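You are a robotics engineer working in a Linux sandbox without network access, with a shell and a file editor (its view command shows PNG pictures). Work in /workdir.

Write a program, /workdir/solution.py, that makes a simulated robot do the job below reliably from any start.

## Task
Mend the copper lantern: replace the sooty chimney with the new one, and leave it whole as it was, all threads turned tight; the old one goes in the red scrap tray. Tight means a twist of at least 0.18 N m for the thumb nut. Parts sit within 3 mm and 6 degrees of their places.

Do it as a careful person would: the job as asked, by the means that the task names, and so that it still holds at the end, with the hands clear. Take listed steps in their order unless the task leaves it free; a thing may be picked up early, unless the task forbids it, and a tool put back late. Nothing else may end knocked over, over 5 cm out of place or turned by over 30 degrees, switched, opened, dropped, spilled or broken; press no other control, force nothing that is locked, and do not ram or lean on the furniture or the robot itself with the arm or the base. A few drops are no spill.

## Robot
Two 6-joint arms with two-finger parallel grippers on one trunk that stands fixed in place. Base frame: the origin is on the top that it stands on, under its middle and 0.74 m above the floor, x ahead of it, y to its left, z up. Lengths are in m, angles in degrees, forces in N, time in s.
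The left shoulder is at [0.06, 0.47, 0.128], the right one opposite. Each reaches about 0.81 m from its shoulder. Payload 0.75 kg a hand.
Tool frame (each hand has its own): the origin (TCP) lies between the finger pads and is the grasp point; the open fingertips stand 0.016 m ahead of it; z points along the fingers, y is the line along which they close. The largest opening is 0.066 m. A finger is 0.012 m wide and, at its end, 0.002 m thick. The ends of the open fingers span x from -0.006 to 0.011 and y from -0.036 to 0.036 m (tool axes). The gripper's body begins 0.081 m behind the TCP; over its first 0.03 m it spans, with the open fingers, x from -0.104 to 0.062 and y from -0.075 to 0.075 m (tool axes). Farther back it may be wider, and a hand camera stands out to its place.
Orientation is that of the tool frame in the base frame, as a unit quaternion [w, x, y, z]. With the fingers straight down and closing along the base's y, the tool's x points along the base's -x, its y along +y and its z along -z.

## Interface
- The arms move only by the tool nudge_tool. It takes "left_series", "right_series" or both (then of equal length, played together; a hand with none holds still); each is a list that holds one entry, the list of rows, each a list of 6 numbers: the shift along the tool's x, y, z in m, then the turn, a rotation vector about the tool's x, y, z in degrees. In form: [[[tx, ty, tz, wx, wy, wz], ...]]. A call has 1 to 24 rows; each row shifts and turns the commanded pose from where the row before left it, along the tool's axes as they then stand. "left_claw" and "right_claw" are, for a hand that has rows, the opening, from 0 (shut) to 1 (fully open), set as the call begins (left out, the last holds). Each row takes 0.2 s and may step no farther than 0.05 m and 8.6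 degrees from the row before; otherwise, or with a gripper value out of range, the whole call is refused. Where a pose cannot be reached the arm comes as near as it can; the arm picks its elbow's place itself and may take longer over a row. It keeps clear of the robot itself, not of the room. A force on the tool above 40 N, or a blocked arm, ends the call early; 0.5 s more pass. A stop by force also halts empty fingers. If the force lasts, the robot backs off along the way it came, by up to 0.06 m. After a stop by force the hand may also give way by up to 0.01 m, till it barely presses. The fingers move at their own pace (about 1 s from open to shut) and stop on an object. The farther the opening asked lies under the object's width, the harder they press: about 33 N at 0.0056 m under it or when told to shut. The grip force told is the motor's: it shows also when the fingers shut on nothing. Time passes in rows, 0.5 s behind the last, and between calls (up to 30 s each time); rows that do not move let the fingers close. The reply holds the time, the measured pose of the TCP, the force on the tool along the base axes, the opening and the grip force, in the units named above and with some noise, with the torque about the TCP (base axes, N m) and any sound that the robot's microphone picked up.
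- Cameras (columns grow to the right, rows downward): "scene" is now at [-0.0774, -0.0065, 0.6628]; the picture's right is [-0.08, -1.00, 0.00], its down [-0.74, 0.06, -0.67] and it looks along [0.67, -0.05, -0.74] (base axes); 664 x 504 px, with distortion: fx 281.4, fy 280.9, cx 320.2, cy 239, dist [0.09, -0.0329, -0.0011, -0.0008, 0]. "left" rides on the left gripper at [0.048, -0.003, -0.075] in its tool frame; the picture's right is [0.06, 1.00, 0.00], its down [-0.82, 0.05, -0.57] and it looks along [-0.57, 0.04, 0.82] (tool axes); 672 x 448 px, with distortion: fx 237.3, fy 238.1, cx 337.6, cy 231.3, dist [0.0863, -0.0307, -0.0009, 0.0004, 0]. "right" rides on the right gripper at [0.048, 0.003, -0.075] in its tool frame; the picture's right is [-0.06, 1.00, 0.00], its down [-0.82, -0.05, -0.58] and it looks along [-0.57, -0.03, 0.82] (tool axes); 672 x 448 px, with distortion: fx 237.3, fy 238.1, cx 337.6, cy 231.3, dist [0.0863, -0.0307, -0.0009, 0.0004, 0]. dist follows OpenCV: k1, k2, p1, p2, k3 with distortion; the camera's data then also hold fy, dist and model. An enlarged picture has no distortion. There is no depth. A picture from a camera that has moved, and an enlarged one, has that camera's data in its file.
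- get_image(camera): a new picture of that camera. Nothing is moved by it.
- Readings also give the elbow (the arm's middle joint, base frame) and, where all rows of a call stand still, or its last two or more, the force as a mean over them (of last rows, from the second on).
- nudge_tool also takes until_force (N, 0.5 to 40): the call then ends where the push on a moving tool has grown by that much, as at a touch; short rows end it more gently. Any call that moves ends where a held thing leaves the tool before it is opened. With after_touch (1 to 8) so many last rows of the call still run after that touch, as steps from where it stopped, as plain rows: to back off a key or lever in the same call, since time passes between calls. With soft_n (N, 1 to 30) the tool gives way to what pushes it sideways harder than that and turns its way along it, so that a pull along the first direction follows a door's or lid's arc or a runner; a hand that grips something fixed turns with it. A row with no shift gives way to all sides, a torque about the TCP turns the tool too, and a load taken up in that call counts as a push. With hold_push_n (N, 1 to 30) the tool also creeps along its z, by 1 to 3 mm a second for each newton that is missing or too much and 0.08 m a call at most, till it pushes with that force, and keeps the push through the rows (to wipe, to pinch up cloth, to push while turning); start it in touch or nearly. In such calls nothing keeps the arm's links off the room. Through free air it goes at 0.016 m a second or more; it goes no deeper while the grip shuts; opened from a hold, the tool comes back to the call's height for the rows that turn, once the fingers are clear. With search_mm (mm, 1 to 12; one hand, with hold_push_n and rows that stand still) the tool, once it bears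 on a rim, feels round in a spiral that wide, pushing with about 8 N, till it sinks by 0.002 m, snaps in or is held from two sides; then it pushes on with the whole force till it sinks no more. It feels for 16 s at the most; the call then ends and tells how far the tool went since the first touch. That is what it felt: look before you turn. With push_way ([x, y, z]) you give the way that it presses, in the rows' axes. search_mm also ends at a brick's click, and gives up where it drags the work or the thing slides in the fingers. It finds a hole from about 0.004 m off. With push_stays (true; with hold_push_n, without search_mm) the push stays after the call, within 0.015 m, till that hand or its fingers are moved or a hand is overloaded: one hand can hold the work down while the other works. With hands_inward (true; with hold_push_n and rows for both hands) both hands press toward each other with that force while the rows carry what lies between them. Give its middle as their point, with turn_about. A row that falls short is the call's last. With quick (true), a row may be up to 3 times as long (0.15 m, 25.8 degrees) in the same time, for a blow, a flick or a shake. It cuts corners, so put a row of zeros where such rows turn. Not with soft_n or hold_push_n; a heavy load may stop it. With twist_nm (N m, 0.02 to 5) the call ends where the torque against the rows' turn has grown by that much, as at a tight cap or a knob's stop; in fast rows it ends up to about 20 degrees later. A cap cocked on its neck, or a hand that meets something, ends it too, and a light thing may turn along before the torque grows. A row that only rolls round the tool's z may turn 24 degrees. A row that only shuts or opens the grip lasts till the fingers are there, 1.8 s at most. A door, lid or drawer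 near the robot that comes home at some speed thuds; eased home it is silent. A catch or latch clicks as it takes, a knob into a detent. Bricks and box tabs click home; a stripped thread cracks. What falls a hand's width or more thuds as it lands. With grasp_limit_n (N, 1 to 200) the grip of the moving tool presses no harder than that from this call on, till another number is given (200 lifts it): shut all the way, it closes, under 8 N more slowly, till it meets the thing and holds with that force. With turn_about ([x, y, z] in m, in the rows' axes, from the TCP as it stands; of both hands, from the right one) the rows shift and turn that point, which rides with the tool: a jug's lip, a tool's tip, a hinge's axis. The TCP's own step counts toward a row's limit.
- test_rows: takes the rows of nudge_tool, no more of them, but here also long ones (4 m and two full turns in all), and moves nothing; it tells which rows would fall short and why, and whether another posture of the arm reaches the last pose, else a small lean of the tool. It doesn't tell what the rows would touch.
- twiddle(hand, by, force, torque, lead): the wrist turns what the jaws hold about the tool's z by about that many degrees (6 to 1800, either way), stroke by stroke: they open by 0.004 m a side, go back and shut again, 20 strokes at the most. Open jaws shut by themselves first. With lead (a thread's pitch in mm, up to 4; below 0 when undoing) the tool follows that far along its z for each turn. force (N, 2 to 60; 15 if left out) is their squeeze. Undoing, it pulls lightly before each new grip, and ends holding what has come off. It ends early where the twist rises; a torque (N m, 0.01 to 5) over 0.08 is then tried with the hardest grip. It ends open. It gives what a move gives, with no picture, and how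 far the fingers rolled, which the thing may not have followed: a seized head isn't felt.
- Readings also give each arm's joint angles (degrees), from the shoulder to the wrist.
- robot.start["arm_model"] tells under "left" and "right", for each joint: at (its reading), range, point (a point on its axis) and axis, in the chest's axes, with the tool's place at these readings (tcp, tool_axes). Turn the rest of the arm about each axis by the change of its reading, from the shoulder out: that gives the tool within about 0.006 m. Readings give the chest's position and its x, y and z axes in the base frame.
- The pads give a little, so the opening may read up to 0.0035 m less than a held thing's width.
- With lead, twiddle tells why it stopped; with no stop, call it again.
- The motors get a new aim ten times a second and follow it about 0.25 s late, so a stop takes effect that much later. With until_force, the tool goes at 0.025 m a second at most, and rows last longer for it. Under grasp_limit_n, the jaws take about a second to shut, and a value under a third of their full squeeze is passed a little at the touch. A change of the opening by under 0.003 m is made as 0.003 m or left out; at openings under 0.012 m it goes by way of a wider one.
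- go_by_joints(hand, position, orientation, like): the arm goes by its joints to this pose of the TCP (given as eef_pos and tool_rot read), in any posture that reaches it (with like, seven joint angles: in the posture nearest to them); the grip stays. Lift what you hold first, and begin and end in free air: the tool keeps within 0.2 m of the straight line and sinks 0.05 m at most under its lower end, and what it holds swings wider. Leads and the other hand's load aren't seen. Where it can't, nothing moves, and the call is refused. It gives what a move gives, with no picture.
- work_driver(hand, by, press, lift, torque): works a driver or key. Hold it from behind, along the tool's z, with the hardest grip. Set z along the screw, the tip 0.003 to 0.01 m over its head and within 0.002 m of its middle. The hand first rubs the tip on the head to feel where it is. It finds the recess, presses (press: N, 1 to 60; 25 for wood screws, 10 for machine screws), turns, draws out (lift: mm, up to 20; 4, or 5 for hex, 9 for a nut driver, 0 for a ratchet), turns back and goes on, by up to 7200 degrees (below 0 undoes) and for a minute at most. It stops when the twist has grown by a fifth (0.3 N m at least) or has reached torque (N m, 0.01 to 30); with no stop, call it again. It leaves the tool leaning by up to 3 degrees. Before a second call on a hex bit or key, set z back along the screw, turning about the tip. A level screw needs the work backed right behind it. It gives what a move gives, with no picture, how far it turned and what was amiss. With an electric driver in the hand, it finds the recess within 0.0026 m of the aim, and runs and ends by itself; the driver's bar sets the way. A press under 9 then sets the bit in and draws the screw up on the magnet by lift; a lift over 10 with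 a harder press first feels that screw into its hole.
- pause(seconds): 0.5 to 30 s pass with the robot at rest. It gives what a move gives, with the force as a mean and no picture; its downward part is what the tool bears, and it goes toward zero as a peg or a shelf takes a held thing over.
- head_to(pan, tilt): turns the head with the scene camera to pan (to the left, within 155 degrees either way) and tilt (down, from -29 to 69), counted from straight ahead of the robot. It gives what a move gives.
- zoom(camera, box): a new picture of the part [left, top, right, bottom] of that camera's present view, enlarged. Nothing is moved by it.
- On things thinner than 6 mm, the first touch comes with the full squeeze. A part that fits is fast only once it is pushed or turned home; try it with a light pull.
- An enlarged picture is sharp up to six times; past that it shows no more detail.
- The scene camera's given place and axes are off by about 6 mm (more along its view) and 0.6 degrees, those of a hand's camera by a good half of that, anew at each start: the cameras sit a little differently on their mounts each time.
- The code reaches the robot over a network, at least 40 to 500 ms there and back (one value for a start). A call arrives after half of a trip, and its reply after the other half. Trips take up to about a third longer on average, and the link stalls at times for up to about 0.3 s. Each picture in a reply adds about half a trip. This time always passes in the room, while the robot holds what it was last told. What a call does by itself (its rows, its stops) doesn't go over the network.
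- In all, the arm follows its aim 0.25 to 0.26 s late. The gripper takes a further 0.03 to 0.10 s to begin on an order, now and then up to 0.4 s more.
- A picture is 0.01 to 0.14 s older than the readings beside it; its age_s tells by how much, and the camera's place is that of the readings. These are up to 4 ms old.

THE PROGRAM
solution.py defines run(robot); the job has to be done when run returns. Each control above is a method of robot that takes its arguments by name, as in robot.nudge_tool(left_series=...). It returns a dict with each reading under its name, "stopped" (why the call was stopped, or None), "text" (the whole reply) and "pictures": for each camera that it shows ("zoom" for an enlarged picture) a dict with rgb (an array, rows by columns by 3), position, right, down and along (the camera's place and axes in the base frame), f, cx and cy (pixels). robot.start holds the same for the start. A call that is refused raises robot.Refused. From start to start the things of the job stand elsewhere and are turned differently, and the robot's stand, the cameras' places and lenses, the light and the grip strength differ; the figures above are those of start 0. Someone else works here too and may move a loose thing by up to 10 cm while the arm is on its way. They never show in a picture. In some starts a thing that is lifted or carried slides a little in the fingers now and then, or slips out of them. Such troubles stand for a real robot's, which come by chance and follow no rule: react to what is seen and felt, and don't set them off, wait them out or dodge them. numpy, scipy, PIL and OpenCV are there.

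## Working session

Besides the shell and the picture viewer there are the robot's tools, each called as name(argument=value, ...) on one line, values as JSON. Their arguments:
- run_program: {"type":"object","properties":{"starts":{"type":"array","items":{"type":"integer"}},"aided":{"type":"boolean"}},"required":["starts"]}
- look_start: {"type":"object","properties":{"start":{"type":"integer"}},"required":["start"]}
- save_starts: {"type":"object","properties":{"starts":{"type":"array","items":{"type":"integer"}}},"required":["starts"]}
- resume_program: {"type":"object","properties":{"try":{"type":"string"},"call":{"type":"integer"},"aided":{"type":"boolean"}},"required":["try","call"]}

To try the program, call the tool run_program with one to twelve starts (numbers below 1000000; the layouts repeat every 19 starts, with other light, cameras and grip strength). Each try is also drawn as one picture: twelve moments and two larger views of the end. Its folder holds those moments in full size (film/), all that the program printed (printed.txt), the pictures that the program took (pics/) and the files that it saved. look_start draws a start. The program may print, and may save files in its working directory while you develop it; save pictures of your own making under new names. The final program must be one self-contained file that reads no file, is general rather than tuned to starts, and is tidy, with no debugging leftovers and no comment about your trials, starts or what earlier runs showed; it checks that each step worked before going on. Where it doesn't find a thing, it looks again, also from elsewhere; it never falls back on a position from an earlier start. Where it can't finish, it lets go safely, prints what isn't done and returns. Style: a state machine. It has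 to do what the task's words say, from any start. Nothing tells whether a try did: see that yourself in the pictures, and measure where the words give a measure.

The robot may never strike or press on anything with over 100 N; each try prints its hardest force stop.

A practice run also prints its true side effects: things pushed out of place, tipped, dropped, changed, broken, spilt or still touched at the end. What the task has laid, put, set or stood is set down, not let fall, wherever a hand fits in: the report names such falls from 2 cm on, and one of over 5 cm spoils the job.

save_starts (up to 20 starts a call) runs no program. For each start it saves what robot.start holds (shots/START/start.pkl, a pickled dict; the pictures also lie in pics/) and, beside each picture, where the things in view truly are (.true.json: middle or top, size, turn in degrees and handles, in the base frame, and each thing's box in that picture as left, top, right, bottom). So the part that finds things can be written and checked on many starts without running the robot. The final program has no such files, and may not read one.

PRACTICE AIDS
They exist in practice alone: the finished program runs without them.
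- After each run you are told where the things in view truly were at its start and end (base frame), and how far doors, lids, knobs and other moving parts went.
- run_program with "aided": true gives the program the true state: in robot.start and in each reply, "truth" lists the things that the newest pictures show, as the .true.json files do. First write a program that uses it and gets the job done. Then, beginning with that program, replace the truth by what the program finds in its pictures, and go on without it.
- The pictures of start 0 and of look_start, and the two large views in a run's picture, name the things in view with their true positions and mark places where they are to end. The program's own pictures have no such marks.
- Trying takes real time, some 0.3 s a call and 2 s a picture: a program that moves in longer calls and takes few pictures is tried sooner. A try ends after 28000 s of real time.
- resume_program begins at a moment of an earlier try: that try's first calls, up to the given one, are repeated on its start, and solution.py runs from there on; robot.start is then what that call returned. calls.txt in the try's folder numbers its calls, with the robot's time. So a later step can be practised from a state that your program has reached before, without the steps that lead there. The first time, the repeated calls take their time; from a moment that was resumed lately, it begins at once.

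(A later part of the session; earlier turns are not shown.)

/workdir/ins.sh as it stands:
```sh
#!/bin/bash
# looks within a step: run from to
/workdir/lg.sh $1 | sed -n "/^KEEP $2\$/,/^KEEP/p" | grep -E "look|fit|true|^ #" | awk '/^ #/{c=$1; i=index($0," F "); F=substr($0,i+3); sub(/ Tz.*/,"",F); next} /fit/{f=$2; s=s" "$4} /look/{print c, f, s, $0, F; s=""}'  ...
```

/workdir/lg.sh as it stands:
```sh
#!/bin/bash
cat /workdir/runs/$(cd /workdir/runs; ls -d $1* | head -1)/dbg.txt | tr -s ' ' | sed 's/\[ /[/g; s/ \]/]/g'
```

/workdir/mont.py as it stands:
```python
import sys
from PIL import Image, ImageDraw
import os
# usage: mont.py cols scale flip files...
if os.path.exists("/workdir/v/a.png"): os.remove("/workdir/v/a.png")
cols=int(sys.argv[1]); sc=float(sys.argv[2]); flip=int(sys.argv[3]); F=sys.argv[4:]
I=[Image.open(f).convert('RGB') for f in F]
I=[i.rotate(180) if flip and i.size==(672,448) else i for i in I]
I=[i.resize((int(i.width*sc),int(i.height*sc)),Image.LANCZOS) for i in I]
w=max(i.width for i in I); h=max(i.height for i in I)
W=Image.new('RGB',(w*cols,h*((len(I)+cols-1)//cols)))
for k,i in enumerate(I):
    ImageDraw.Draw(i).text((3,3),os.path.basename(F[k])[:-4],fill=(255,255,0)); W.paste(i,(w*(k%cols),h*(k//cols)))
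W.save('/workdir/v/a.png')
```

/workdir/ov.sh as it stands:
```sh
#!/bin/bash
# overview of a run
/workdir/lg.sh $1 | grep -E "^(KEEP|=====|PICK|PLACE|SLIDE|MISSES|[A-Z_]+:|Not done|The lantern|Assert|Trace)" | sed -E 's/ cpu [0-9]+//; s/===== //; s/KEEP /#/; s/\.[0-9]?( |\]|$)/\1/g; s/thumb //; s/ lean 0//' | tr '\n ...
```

View /workdir/v/a.png

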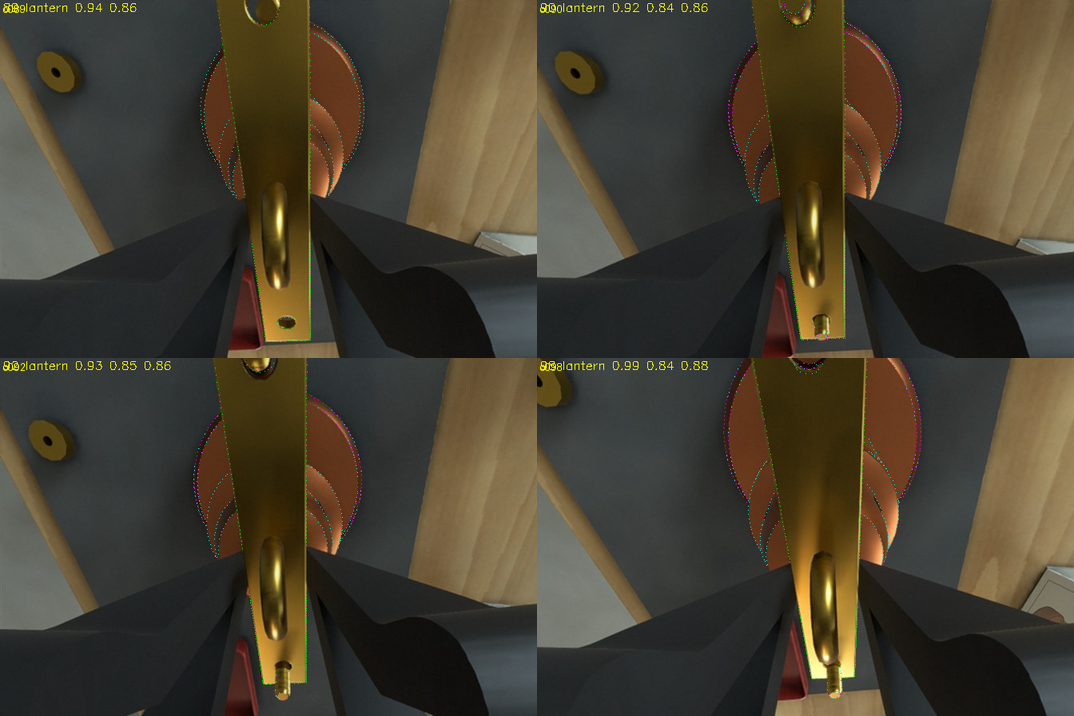

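```bash
cd /workdir && ./ins.sh 032_start61 858 | head -9 | cut -c1-120; ./ov.sh 032_start61 | sed -n '/^#858/,$p' | cut -c1-110 | head -12; for s in 032_start27 032_start39 032_start47 032_start63 031_start4 031_start8 031_start12; do k=$(./ov.sh $s | grep "PLACE yoke \[0" | head -1 | cut -d';' -f1 | tr -d '#'); echo $s; ./ins.sh $s $k | grep held | sed -E 's/.*held//; s/ \[[^]]*\]$//; s/to seat //' | tail -n +2 | tr '\n' '|'; echo; done
```

```text
#860 143 0.91 0.85 [250.3 -62.3] 45.5 held [2.1 -0.1 17.9] [2. 0.] to seat [2. -0.1 28.5] [4.7 8.7 2.]
#865 144 0.91 0.85 [250. -62.8] 45.5 held [2.1 -0.1 17.9] [2. 0.4] to seat [1.1 0.6 22.3] [3. 7.1 1.1]
#878 145 0.91 0.85 [250.1 -62.9] 45.5 held [2. -0.1 17.7] [3.9 0.7] to seat [1. -0.4 15.8] [2.7 3.8 9.5]
#882 146 0.92 0.86 [250. -63.1] 45.5 held [2. -0.1 17.6] [3.7 0.9] to seat [0.1 0.3 19.7] [-5. -8.6 -4.1]
#898 147 0.92 0.86 [250. -63.] 45.5 held [2. -0. 16.4] [4.6 0.8] to seat [-0. 0.2 17.1] [-0.7 -0.2 5.2]
#901 148 0.92 0.87 [249.7 -63.2] 45.5 held [2. -0.1 17.4] [5.9 1.] to seat [0.2 -1.4 20.] [-4.3 -7.8 -4.7]
#916 149 0.92 0.86 [250. -62.8] 45.5 held [1.9 -0.2 17.3] [8.2 1.1] to seat [0. -1.1 16.1] [2.5 3. 9.9]
#923 150 0.92 0.85 [249.8 -63.] 45.5 held [1.9 0. 16.3] [6.8 0.9] to seat [0.5 1.2 21.8] [3.1 6.2 0.7]
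#935 151 0.92 0.83 [249.7 -62.9] 45.5 held [1.8 -0. 16.1] [7.4 0.9] to seat [1.5 0.3 17.4] [3.2 4.9 9.1]
#858;PUT_ON 1193;PLACE yoke [0 0 162] lantern yaw -20;PUT_ON: the yoke does not go into its place;recover 1578
#1247;DRAW_NEAR 1627;SLIDE [270 -36 10] to [245 -71 10];survey 1670
#1285;PUT_ON 1689;PICK yoke [212 -213 10] yaw -1 lean 5
#1296;PUT_ON 1707;PLACE yoke [0 0 162] lantern yaw -76
#1327;PUT_ON 1746;PICK nut [109 -163 10] yaw -1
#1340;PUT_ON 1769;PLACE nut [-50 0 167] lantern yaw 109;PUT_ON: the nut is not where it was;recover 1826;surve
032_start27
 [3. -0.5 18.6] [1.9 0.2] [0. 0.6 19.6]| [2.7 -0.5 18.8] [2.2 0.2] [0.8 -0.2 -2.3]|
032_start39
 [3.9 -0.2 19.4] [2.5 0.5] [-1. 0.3 20.5]| [3.6 -0.2 19.1] [3.4 0.6] [0.3 -0. -2.]|
032_start47
 [4.7 -0.1 19.3] [2.4 0.] [0.5 0.2 18.8]| [4.5 -0.1 19.2] [3.1 0.1] [-2. 0.3 -0.9]|
032_start63
 [3.3 -0.2 19.6] [1.8 0.4] [0.2 -0.3 18.9]| [3. -0. 17.8] [1.3 0.4] [-0.1 0.5 4.3]| [2.9 0. 18.] [1.3 0.2] [-0.1 0.9 9.9]| [3.2 -0.2 19.2] [2.3 0.1] [-0.3 -0.5 3.2]| [3.2 -0.2 19.4] [2.5 0.4] [-0.3 -0.7 9.3]| [3.4 -0.2 19.1] [3.6 0.4] [-0.7 -0.7 2.5]| [3.6 -0.1 18.9] [3.6 0.4] [0.5 0.9 9.5]| [3.2 -0.2 18.9] [4.2 0.7] [1.2 0.2 3.5]| [3.3 -0. 17.8] [3.2 0.5] [-0.5 0. 10.9]| [3.1 -0.2 19.1] [3.9 0.3] [-0.2 -0. 3.5]| [3.6 -0.1 18.9] [4.1 0.4] [0.4 0. 9.6]| [4.6 -0.1 18.3] [5.6 0.4] [-0.5 -0.2 -1.5]|
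031_start4
 [3.4 -0.1 17.5] [1.6 0.3] [0.7 -0.8 19.8]| [3.4 -0.3 17.7] [-2. 0.4] [-0.2 0.2 -1.3]|
031_start8
 [3.2 -0.4 20.1] [2.2 0.5] [-0.6 0. 19.]| [2.6 -0.5 20.4] [2.9 0.4] [0.8 -0.3 -2.5]|
031_start12
 [3.5 -0.3 20.8] [1.8 1.] [-1.5 -1.1 22.5]| [5.1 -0.3 19.9] [3.4 1.1] [-1.7 -0. -1.5]|
```

```bash
cd /workdir && ./ins.sh 032_start61 858 | tail -n +10 | sed -E 's/ held \[[^]]*\]//; s/ \[[^]]*\]$//; s/to seat //' | awk 'NR%2==0' | cut -c1-90; ./lg.sh 032_start61 | grep -E "look (lantern|cowl|globe)" | sed -n '1,400p' | awk '{print $6}' | uniq | tr '\n' ' ' | cut -c1-400; python mont.py 3 0.6 0 runs/032_start61/o14[2579].jpg runs/032_start61/o15[37].jpg
```

```text
#956 153 0.92 0.8 0.8 [250.6 -62.3] 46.1 [11.7 1.1] [-3.7 0.1 4.1]
#977 155 0.94 0.79 0.78 [255. -56.9] 46.3 [11.1 1.4] [-3.8 0.7 6.]
#994 157 0.93 0.78 0.8 [266. -46.9] 46.5 [7.7 1.4] [-3.5 0.1 2.7]
#1011 159 0.95 0.8 0.8 [272.2 -36.1] 47.7 [3.1 1.5] [-3.6 0.6 2.3]
#1030 161 0.92 0.81 0.8 [271.7 -40.] 46.5 [5.8 1.3] [-2.1 0.5 2.9]
#1052 163 0.96 0.81 0.81 [277.6 -34.2] 46.0 [-0.1 1.] [-2.3 0.3 1.6]
#1070 165 0.94 0.8 0.8 [277.1 -29.5] 45.6 [1.9 1.] [-1.9 0.7 4.6]
#1086 167 0.94 0.82 0.81 [277.1 -28.7] 46.1 [3. 0.8] [-2.5 0. 4.7]
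#1106 169 0.94 0.82 0.82 [283.7 -21.1] 45.5 [2.7 0.7] [-1.6 0.6 4.4]
#1128 171 0.95 0.82 0.79 [282.5 -21.6] 45.2 [5.4 0.7] [-3.1 0.5 3.9]
#1148 173 0.96 0.81 0.8 [290.5 -18.8] 44.6 [-1. 0.6] [-1.1 -0.1 2.2]
#1169 175 0.94 0.77 0.83 [288.1 -13.3] 44.1 [-2.3 0.7] [0.4 -0.2 5.]
#1188 177 0.95 0.78 0.85 [282.8 -22.7] 43.5 [-5.1 0.5] [-0.2 -0.1 1.7]
#1210 179 0.96 0.75 0.86 [286.9 -17.8] 42.9 [-5.6 0.2] [0.1 -0.3 4.9]
#1245 193 0.85 0.8 0.72 0.96 0.93 0.91 0.85 0.84 [269.8 -37.] 42.9
44.2 44.3 45.8 45.4 47.2 47.4 47.2 47.1 47.2 36.1 47.2 47.3 19.1 47.0 47.2 47.0 47.1 47.7 -3.6 -3.3 41.2 43.4 46.6 47.0 0.8 1.6 47.1 47.0 47.1 46.7 47.0 47.4 47.2 46.6 46.8 47.0 46.8 46.7 46.2 45.6 45.8 46.0 45.7 45.2 45.6 45.8 45.6 45.4 45.5 46.1 46.3 45.9 46.5 46.9 47.7 47.0 46.5 46.0 46.1 45.6 44.8 46.1 46.0 45.5 45.2 45.0 44.6 44.1 43.6 43.5 42.9 42.7 168.5 169.1 168.8 169.0 169.1 169.0 167.7 
```

View /workdir/v/a.png

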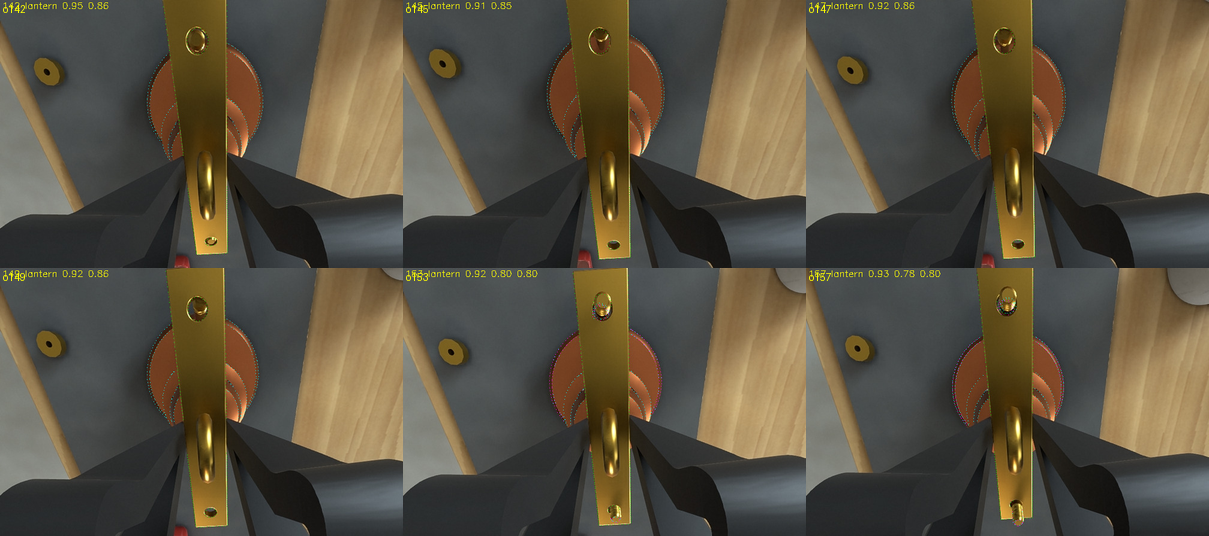

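```bash
cd /workdir && ./lg.sh 032_start61 | sed -n '/^KEEP 1247/,/^KEEP 1285/p' | grep -B2 -E "FIND lantern|look lantern" | grep -v "^ #" | cut -c1-110 | head -30
```

```text
 fit 195 264 0.88 [0. 0.1 -0. -0.1 0. 0.]
 true [281 -41 99]
 look lantern [270.8 -33.5 10.] 42.7 dq [0.8 -0. 2.2 -0. -1.6]
--
 fit 196 265 0.85 [0.3 0.4 -0.1 -0.2 0.1 -0.1]
 true [281 -41 99]
 look lantern [270.9 -34. 10.] 42.7 dq [0.4 0. 2.2 0.6 -1.5]
--
 travel 1.9 s
 fit 197 598 0.73 [-6.7 -1. 0. -0.8 0.3 0.4]
FIND lantern True [242. -69. 10.] 0
--
 fit 203 353 0.58 [-0.5 -0.9 -0.2 0.8 -0.5 -1.2]
 true [254 -74 99]
 look lantern [241.7 -71.7 10.] 168.5 dq [0. -0.1 2.4 2. -1.5]
--
 fit 204 460 0.58 [-0.1 -0.4 0.2 0.4 -0. -0.6]
 true [254 -74 99]
 look lantern [245. -68.3 10.] 169.1 dq [0.1 -0.1 2.2 1.3 -1.4]
```

```bash
cd /workdir && wc -l src/*.py && cat src/g_job.py
```

```text
   90 src/a_geom.py
  123 src/b_shapes.py
  194 src/c_vision.py
  229 src/d_arm.py
  204 src/e_world.py
  504 src/f_hand.py
  377 src/g_job.py
 1721 total
from f_hand import *
# ----------------------------------------------------------------------------
# The job
# ----------------------------------------------------------------------------

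MOST_STEPS, MOST_TRIES = 160, 5


class State(Enum):
    PREPARE = auto()
    SURVEY = auto()
    UNLOAD = auto()
    DECIDE = auto()
    DRAW_NEAR = auto()
    TAKE_OFF = auto()
    SET_ASIDE = auto()
    SCRAP = auto()
    PUT_ON = auto()
    RUN_DOWN = auto()
    TIGHTEN = auto()
    PUT_BACK = auto()
    CHECK = auto()
    RECOVER = auto()
    GIVE_UP = auto()
    END = auto()


class Job:
    """The state machine. Each state is a method that gives the next state; most go back to DECIDE."""

    def __init__(self, robot):
        self.robot, self.world = robot, World()
        self.head = Camera(robot, "scene")
        self.hand, other = (Hand(robot, name, self.world) for name in ("right", "left"))
        self.hand.other, other.other = other, self.hand
        self.ready = False
        self.home = None
        self.tightened, self.awkward = [], []
        self.troubles = Counter()

    def run(self, state=State.PREPARE):
        steps = 0
        while state is not State.END:
            steps += 1
            try:
                state = getattr(self, state.name.lower())() if steps < MOST_STEPS else self.give_up()
            except (Trouble, self.robot.Refused) as trouble:
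                print(f"{state.name}: {trouble}")
                self.troubles[str(trouble)] += 1
                hopeless = self.troubles[str(trouble)] >= MOST_TRIES or sum(self.troubles.values()) >= 5 * MOST_TRIES
                state = State.GIVE_UP if hopeless else State.RECOVER

    # States

    def prepare(self):
        """Takes both arms out of the head's view, finds the board and readies the arm that is nearer to it."""
        hands = self.hand, self.hand.other
        for hand in hands:
            self.park(hand)
        boards = (find_board(self.turn_head(pan)) for pan in (0, -35, 35))
        self.world.board = next((board for board in boards if board is not None), None)
        if self.world.board is None:
            raise Trouble("the work board is not in sight")
        self.hand = min(hands, key=lambda hand: norm(hand.chain.shoulder - self.world.board[:3, 3]))
        self.hand.jump(self.hand.joints)
        self.hand.calibrate()
        self.ready = True
        return State.SURVEY

    def survey(self):
        """Finds all loose things anew: with the head, and what that misses with the hand's camera from several sides."""
        world, hand, foot = self.world, self.hand, self.world.foot
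        self.park(hand)
        sought = [part for part in world.parts if (part.base is None or part.doubted) and part is not hand.held]
        strays = [part for part in sought if part.entry and (not part.known or part.base is foot)]
        for part in sought:
            part.put(None)
        search = Search(world, self.head)
        seen = [part for part in sought if search.find(part)]
        if foot.known and not hand.held:
            self.inspect(seen)
            for part in strays:
                self.seek_in_lantern(part)
        for x in (0.0, 0.17, -0.17):
            if not all(part.known for part in sought):
                self.overlook(apply(world.board, [x, 0, 0]), 0.33, 0.13)
                search = Search(world, hand, hand.fingers(hand.tool, hand.width))
                for part in sought:
                    if not part.known:
                        search.find(part)
        for part in sought:
            if not part.known and part is not world.old:
                raise Trouble(f"the {part.name} is nowhere to be seen")
        return State.UNLOAD if hand.held else State.DECIDE

    def unload(self):
        self.set_aside()
        return State.SURVEY

    def decide(self):
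        world, held = self.world, self.hand.held
        self.glance()
        part, in_the_way = self.next_part()
        slack = self.next_slack()
        if held and (in_the_way or held not in (part, world.old)):
            return State.SET_ASIDE
        if held:
            return State.PUT_ON if held is part else State.SCRAP
        if (part or slack) and not self.handy(world.foot.pose, 32 * MM):
            return State.DRAW_NEAR
        if in_the_way:
            return State.TAKE_OFF
        if world.old.base is world.foot or (world.old.known and not world.scrapped and part is not world.new):
            return State.SCRAP
        if self.next_high():
            return State.RUN_DOWN
        if part:
            return State.PUT_ON
        if slack:
            return State.TIGHTEN
        return State.PUT_BACK if self.away() else State.CHECK

    def draw_near(self):
        """Slides the lantern to a nearby free place within good reach, out of the way to the farthest thing."""
        world, hand = self.world, self.hand
        start, obstacles = world.foot.pose, hand.obstacles(world.foot)
        far = unit(max(((p.pose[:3, 3] - hand.chain.shoulder) * FLAT for p in (world.new, world.tray)), key=norm))

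        def turn(shift):
            """How far the lantern may swing round as it trails the rod by which it is pulled."""
            return abs(wrap(bearing(shift) - bearing(start[:3, 0]), np.pi)) * (1 - np.exp(-norm(shift) / (ROD_X * MM)))

        def cost(shift):
            off_line = abs(np.cross(far, start[:3, 3] + shift - hand.chain.shoulder)[2])
            return norm(shift) + 0.3 * turn(shift) ** 2 + 2 * max(0.0, 25 * MM - off_line)

        def room(place):
            joints = hand.chain.inverse(hand.at_rod(place) @ pose([0, 0, -15 * MM]))
            if joints is None:
                return 0.0
            return clearance(hand.body(joints, world.foot.opening) + [(FOOT, shifted(place, 20 * MM * UP))], obstacles)

        def free(shift):
            return (turn(shift) < 24 * DEG and self.handy(shifted(start, shift), 46 * MM) and world.inset(start[:3, 3] + shift) > 85 * MM
                    and all(room(shifted(start, share * shift)) > (4 + 9 * share) * MM for share in (1, 0.75, 0.5, 0.25)))

        shift = next(filter(free, sorted(grid(0.3, 0.3, 5 * MM), key=cost)), None)
        if shift is None:
            raise Trouble("the lantern cannot be brought within reach")
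        if self.home is None:
            self.home = start
        hand.pull(shifted(start, shift))
        return State.SURVEY

    def take_off(self):
        part = self.next_part()[1][-1]
        if part.shape is NUT:
            self.tightened.clear()
            self.hand.unscrew(part)
        return self.set_aside(part)

    def set_aside(self, part=None):
        part = part or self.hand.held
        if not self.move(part, self.spots(part)):
            raise Trouble(f"there is no way to set the {part.name} aside")
        return State.DECIDE

    def scrap(self):
        return self.deliver(self.world.old, self.tray_spots(), self.world.tray)

    def put_on(self):
        part = self.next_part()[0]
        return self.deliver(part, [part.seat], self.world.foot)

    def run_down(self):
        self.hand.run_down(self.next_high())
        return State.DECIDE

    def tighten(self):
        nut = self.next_slack()
        if self.hand.tighten(nut) < TIGHT:
            raise Trouble("a thumb nut does not come tight")
        self.tightened.append(nut)
        return State.DECIDE

    def put_back(self):
        self.hand.push(self.home)
        return State.SURVEY

    def check(self):
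        """Looks the finished work over."""
        self.survey()
        if not self.world.old.known:
            raise Trouble("the sooty chimney is nowhere to be seen")
        if self.undone():
            return State.DECIDE
        self.park(self.hand)
        print("The lantern is mended.")
        return State.END

    def recover(self):
        """Gets clear and looks around; a part that is still held is then set down and taken anew."""
        self.hand.back_off()
        return State.SURVEY if self.ready else State.PREPARE

    def give_up(self):
        hand = self.hand
        for step in (hand.back_off, lambda: hand.held and self.set_aside(), hand.unload, lambda: self.park(hand)):
            try:
                step()
            except (Trouble, self.robot.Refused) as trouble:
                print(f"GIVE_UP: {trouble}")
        print("Not done: " + ("; ".join(self.undone()) or "the last check") + ".")
        return State.END

    # How far the work is

    def next_part(self):
        """The lowest part that is not in its place, and the parts that have to come off the lantern for it."""
        world = self.world
        stack = [world.new, world.globe, world.cowl, world.yoke]
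        for k, part in enumerate(stack + world.nuts):
            if not self.hand.seated(part):
                over = (stack + world.nuts)[k:] if part in stack else [part]
                return part, [p for p in over if p.base is world.foot]
        return None, []

    def next_high(self):
        """A nut that sits on its rod and has yet to be run down."""
        high = [nut for nut in self.world.nuts if self.hand.seated(nut) and self.hand.above_seat(nut) > 2.2 * MM]
        return high[0] if high and not self.tightened else None

    def next_slack(self):
        """The nut to tighten next: the higher one, the other, and the first once more, as the yoke settles."""
        slack = [nut for nut in self.world.nuts if nut not in self.tightened[-1:]]
        return max(slack, key=lambda nut: self.hand.seated(nut) and nut.local[2, 3]) if len(self.tightened) < 3 else None

    def away(self):
        foot = self.world.foot
        return self.home is not None and not (foot.known and norm(gap(foot.pose, self.home)[:2]) < 25 * MM)

    def undone(self):
        world = self.world
        left = [f"the {p.name} is not in its place" for p in [world.new] + world.parts[4:] if not self.hand.seated(p)]
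        left += ["the thumb nuts are not tightened"] * (self.next_slack() is not None)
        left += ["the sooty chimney is not in the tray"] * (not world.scrapped)
        return left + ["the lantern is not back where it stood"] * self.away()

    # Looking around

    def park(self, hand):
        hand.travel(pose(hand.chain.shoulder * FLAT + [0.22, 0, 0.36], fingers_down(0)))

    def turn_head(self, pan):
        self.robot.head_to(pan=pan, tilt=55)
        self.head.lens = View(self.robot.get_image(camera="scene")["pictures"]["scene"])
        return self.head.lens

    def overlook(self, place, height, short=0.0):
        """Takes the hand to that height over a place, or that far short of it."""
        hand = self.hand
        way = (place - hand.chain.shoulder) * FLAT
        reach = np.clip(norm(way) - short, 0.15, np.sqrt(0.565 ** 2 - (height + 0.08) ** 2))
        hand.travel(pose(place + height * UP + unit(way) * reach - way, fingers_down(bearing(way))))

    def inspect(self, seen):
        """Looks at the lantern from above, and corrects the head's camera and the places it saw by what that shows."""
        hand, foot = self.hand, self.world.foot
        before = foot.pose
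        self.overlook(before[:3, 3], 0.235)
        hand.look(foot, 30 * MM)
        hand.look(foot)
        error = (foot.pose - before)[:3, 3]
        self.head.error = self.head.error + error
        self.world.board = shifted(self.world.board, error)
        for part in seen:
            if part is not foot:
                part.put(shifted(part.pose, error))

    def seek_in_lantern(self, part):
        """Notes a part as being in the lantern if the hand's camera shows it at or on the rim of its seat."""
        hand, foot = self.hand, self.world.foot
        if any(np.allclose(other.seat, part.seat) and other.shape is part.shape for other in self.world.group(foot)):
            return
        elsewhere = part.local
        view = hand.picture(apply(foot.pose @ part.seat, part.shape.points), 20 * MM)
        fits = []
        for height in (0, part.entry / 2, part.entry):
            part.put(shifted(part.seat, height * UP), foot)
            fits.append(hand.fit_part(view, part, part.pose, [2 * MM] * 3 + [1 * DEG, 1 * DEG, 3 * DEG], 4 * MM))
        T, share = max(fits, key=lambda fit: fit[1])
        if share > 0.72:
            part.put(inv(foot.pose) @ T, foot)
        else:
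            part.put(elsewhere)

    def glance(self):
        """Checks with the head that the loose things which it can see stand where they were."""
        hand = self.hand
        search = Search(self.world, self.head, hand.body(hand.joints, hand.width))
        for part in self.world.parts:
            if part.base is None and part.known and search.misses(part):
                search.find(part)

    # Moving parts

    def handy(self, place, spare):
        """Whether the hand reaches both nuts from straight above, with that much to spare, of a lantern at place."""
        return all(self.hand.chain.spare_reach(place @ nut.seat @ nut.grasp(0, 0)) > spare for nut in self.world.nuts)

    def spots(self, part):
        """Free places on the board within easy reach, the best first."""
        world = self.world
        taken = np.vstack([apply(T, shape.points) for shape, T in self.hand.obstacles(part)])
        taken = cKDTree(taken[taken[:, 2] < 0.2, :2])
        places = apply(world.board, grid(*BOARD_SIZE - 2 * (part.shape.radius * (not part.round) * 0.7 + 40 * MM), 15 * MM))
        room = taken.query(places[:, :2])[0] - np.linalg.norm(part.shape.points[:, :2], axis=1).max()
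        reach = np.linalg.norm((places - self.hand.chain.shoulder) * FLAT, axis=1)
        off_lantern = np.linalg.norm((places - world.foot.pose[:3, 3]) * FLAT, axis=1)
        off_mast = np.linalg.norm(places * FLAT, axis=1)
        cost = (abs(reach - 0.37) + 6 * np.maximum(0.06 - room, 0) + 4 * np.maximum(reach - 0.48, 0)
                + 3 * np.maximum(0.17 - off_lantern, 0) + 3 * np.maximum(0.2 - off_mast, 0))
        chosen = []
        for k in np.argsort(cost):
            if room[k] > 20 * MM and all(norm(places[k] - other) > 35 * MM for other in chosen + self.awkward):
                chosen.append(places[k])
        return [upright(place, self.hand.outward(pose(place))) for place in chosen[:12]]

    def tray_spots(self):
        """Places on the tray's floor, those that the board supports and that are nearest first."""
        tray = self.world.tray.pose

        def cost(place):
            place = apply(tray, place)
            return norm(place - self.hand.chain.shoulder) + 3 * max(0.0, 20 * MM - self.world.inset(place))

        return [pose(place + TRAY_FLOOR * UP) for place in sorted(grid(46 * MM, 20 * MM, 22 * MM), key=cost)[:4]]

    def move(self, part, goals, base=None):
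        """Picks a part up, or sets it down if it is held, for one of these poses on base, the earlier the better.

        Gives False if no grip suits both ends of its way.
        """
        hand, world = self.hand, self.world
        leans = np.radians(range(0, 11 if world.foot in (base, part.base) else 76, 5))
        if hand.held:
            leans = [lean for lean in [np.arctan2(-part.local[0, 2], -part.local[2, 2])] if abs(lean) < leans[-1] + 8 * DEG]
        least, plan = np.inf, None
        for lean in leans:
            cost = 3 * lean + (lean > 2 * DEG)
            if cost < least:
                here, yaw = (0.0, None) if hand.held else hand.stance(part, part.pose, lean, part.lift if part.base else 0)
                for rank, goal in enumerate(goals):
                    if cost + here + 0.3 * rank < least:
                        there, turn = hand.stance(part, base.pose @ goal if base else goal, lean, part.lift if base else 0)
                        if cost + here + 0.3 * rank + there < least:
                            least, plan = cost + here + 0.3 * rank + there, (yaw, lean, goal, turn)
        if plan:
            yaw, lean, goal, turn = plan
            if hand.held:
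                hand.place(goal, turn, base)
                hand.look(part, 10 * MM)
            else:
                hand.pick(part, yaw, lean)
        return plan is not None

    def deliver(self, part, goals, base):
        """Takes a part on toward a pose on base, by way of the board if one grip won't do."""
        if self.move(part, goals, base):
            return State.DECIDE
        if part.base is None:
            self.awkward.append(part.pose[:3, 3])
        return self.set_aside(part)


def run(robot):
    Job(robot).run()
```

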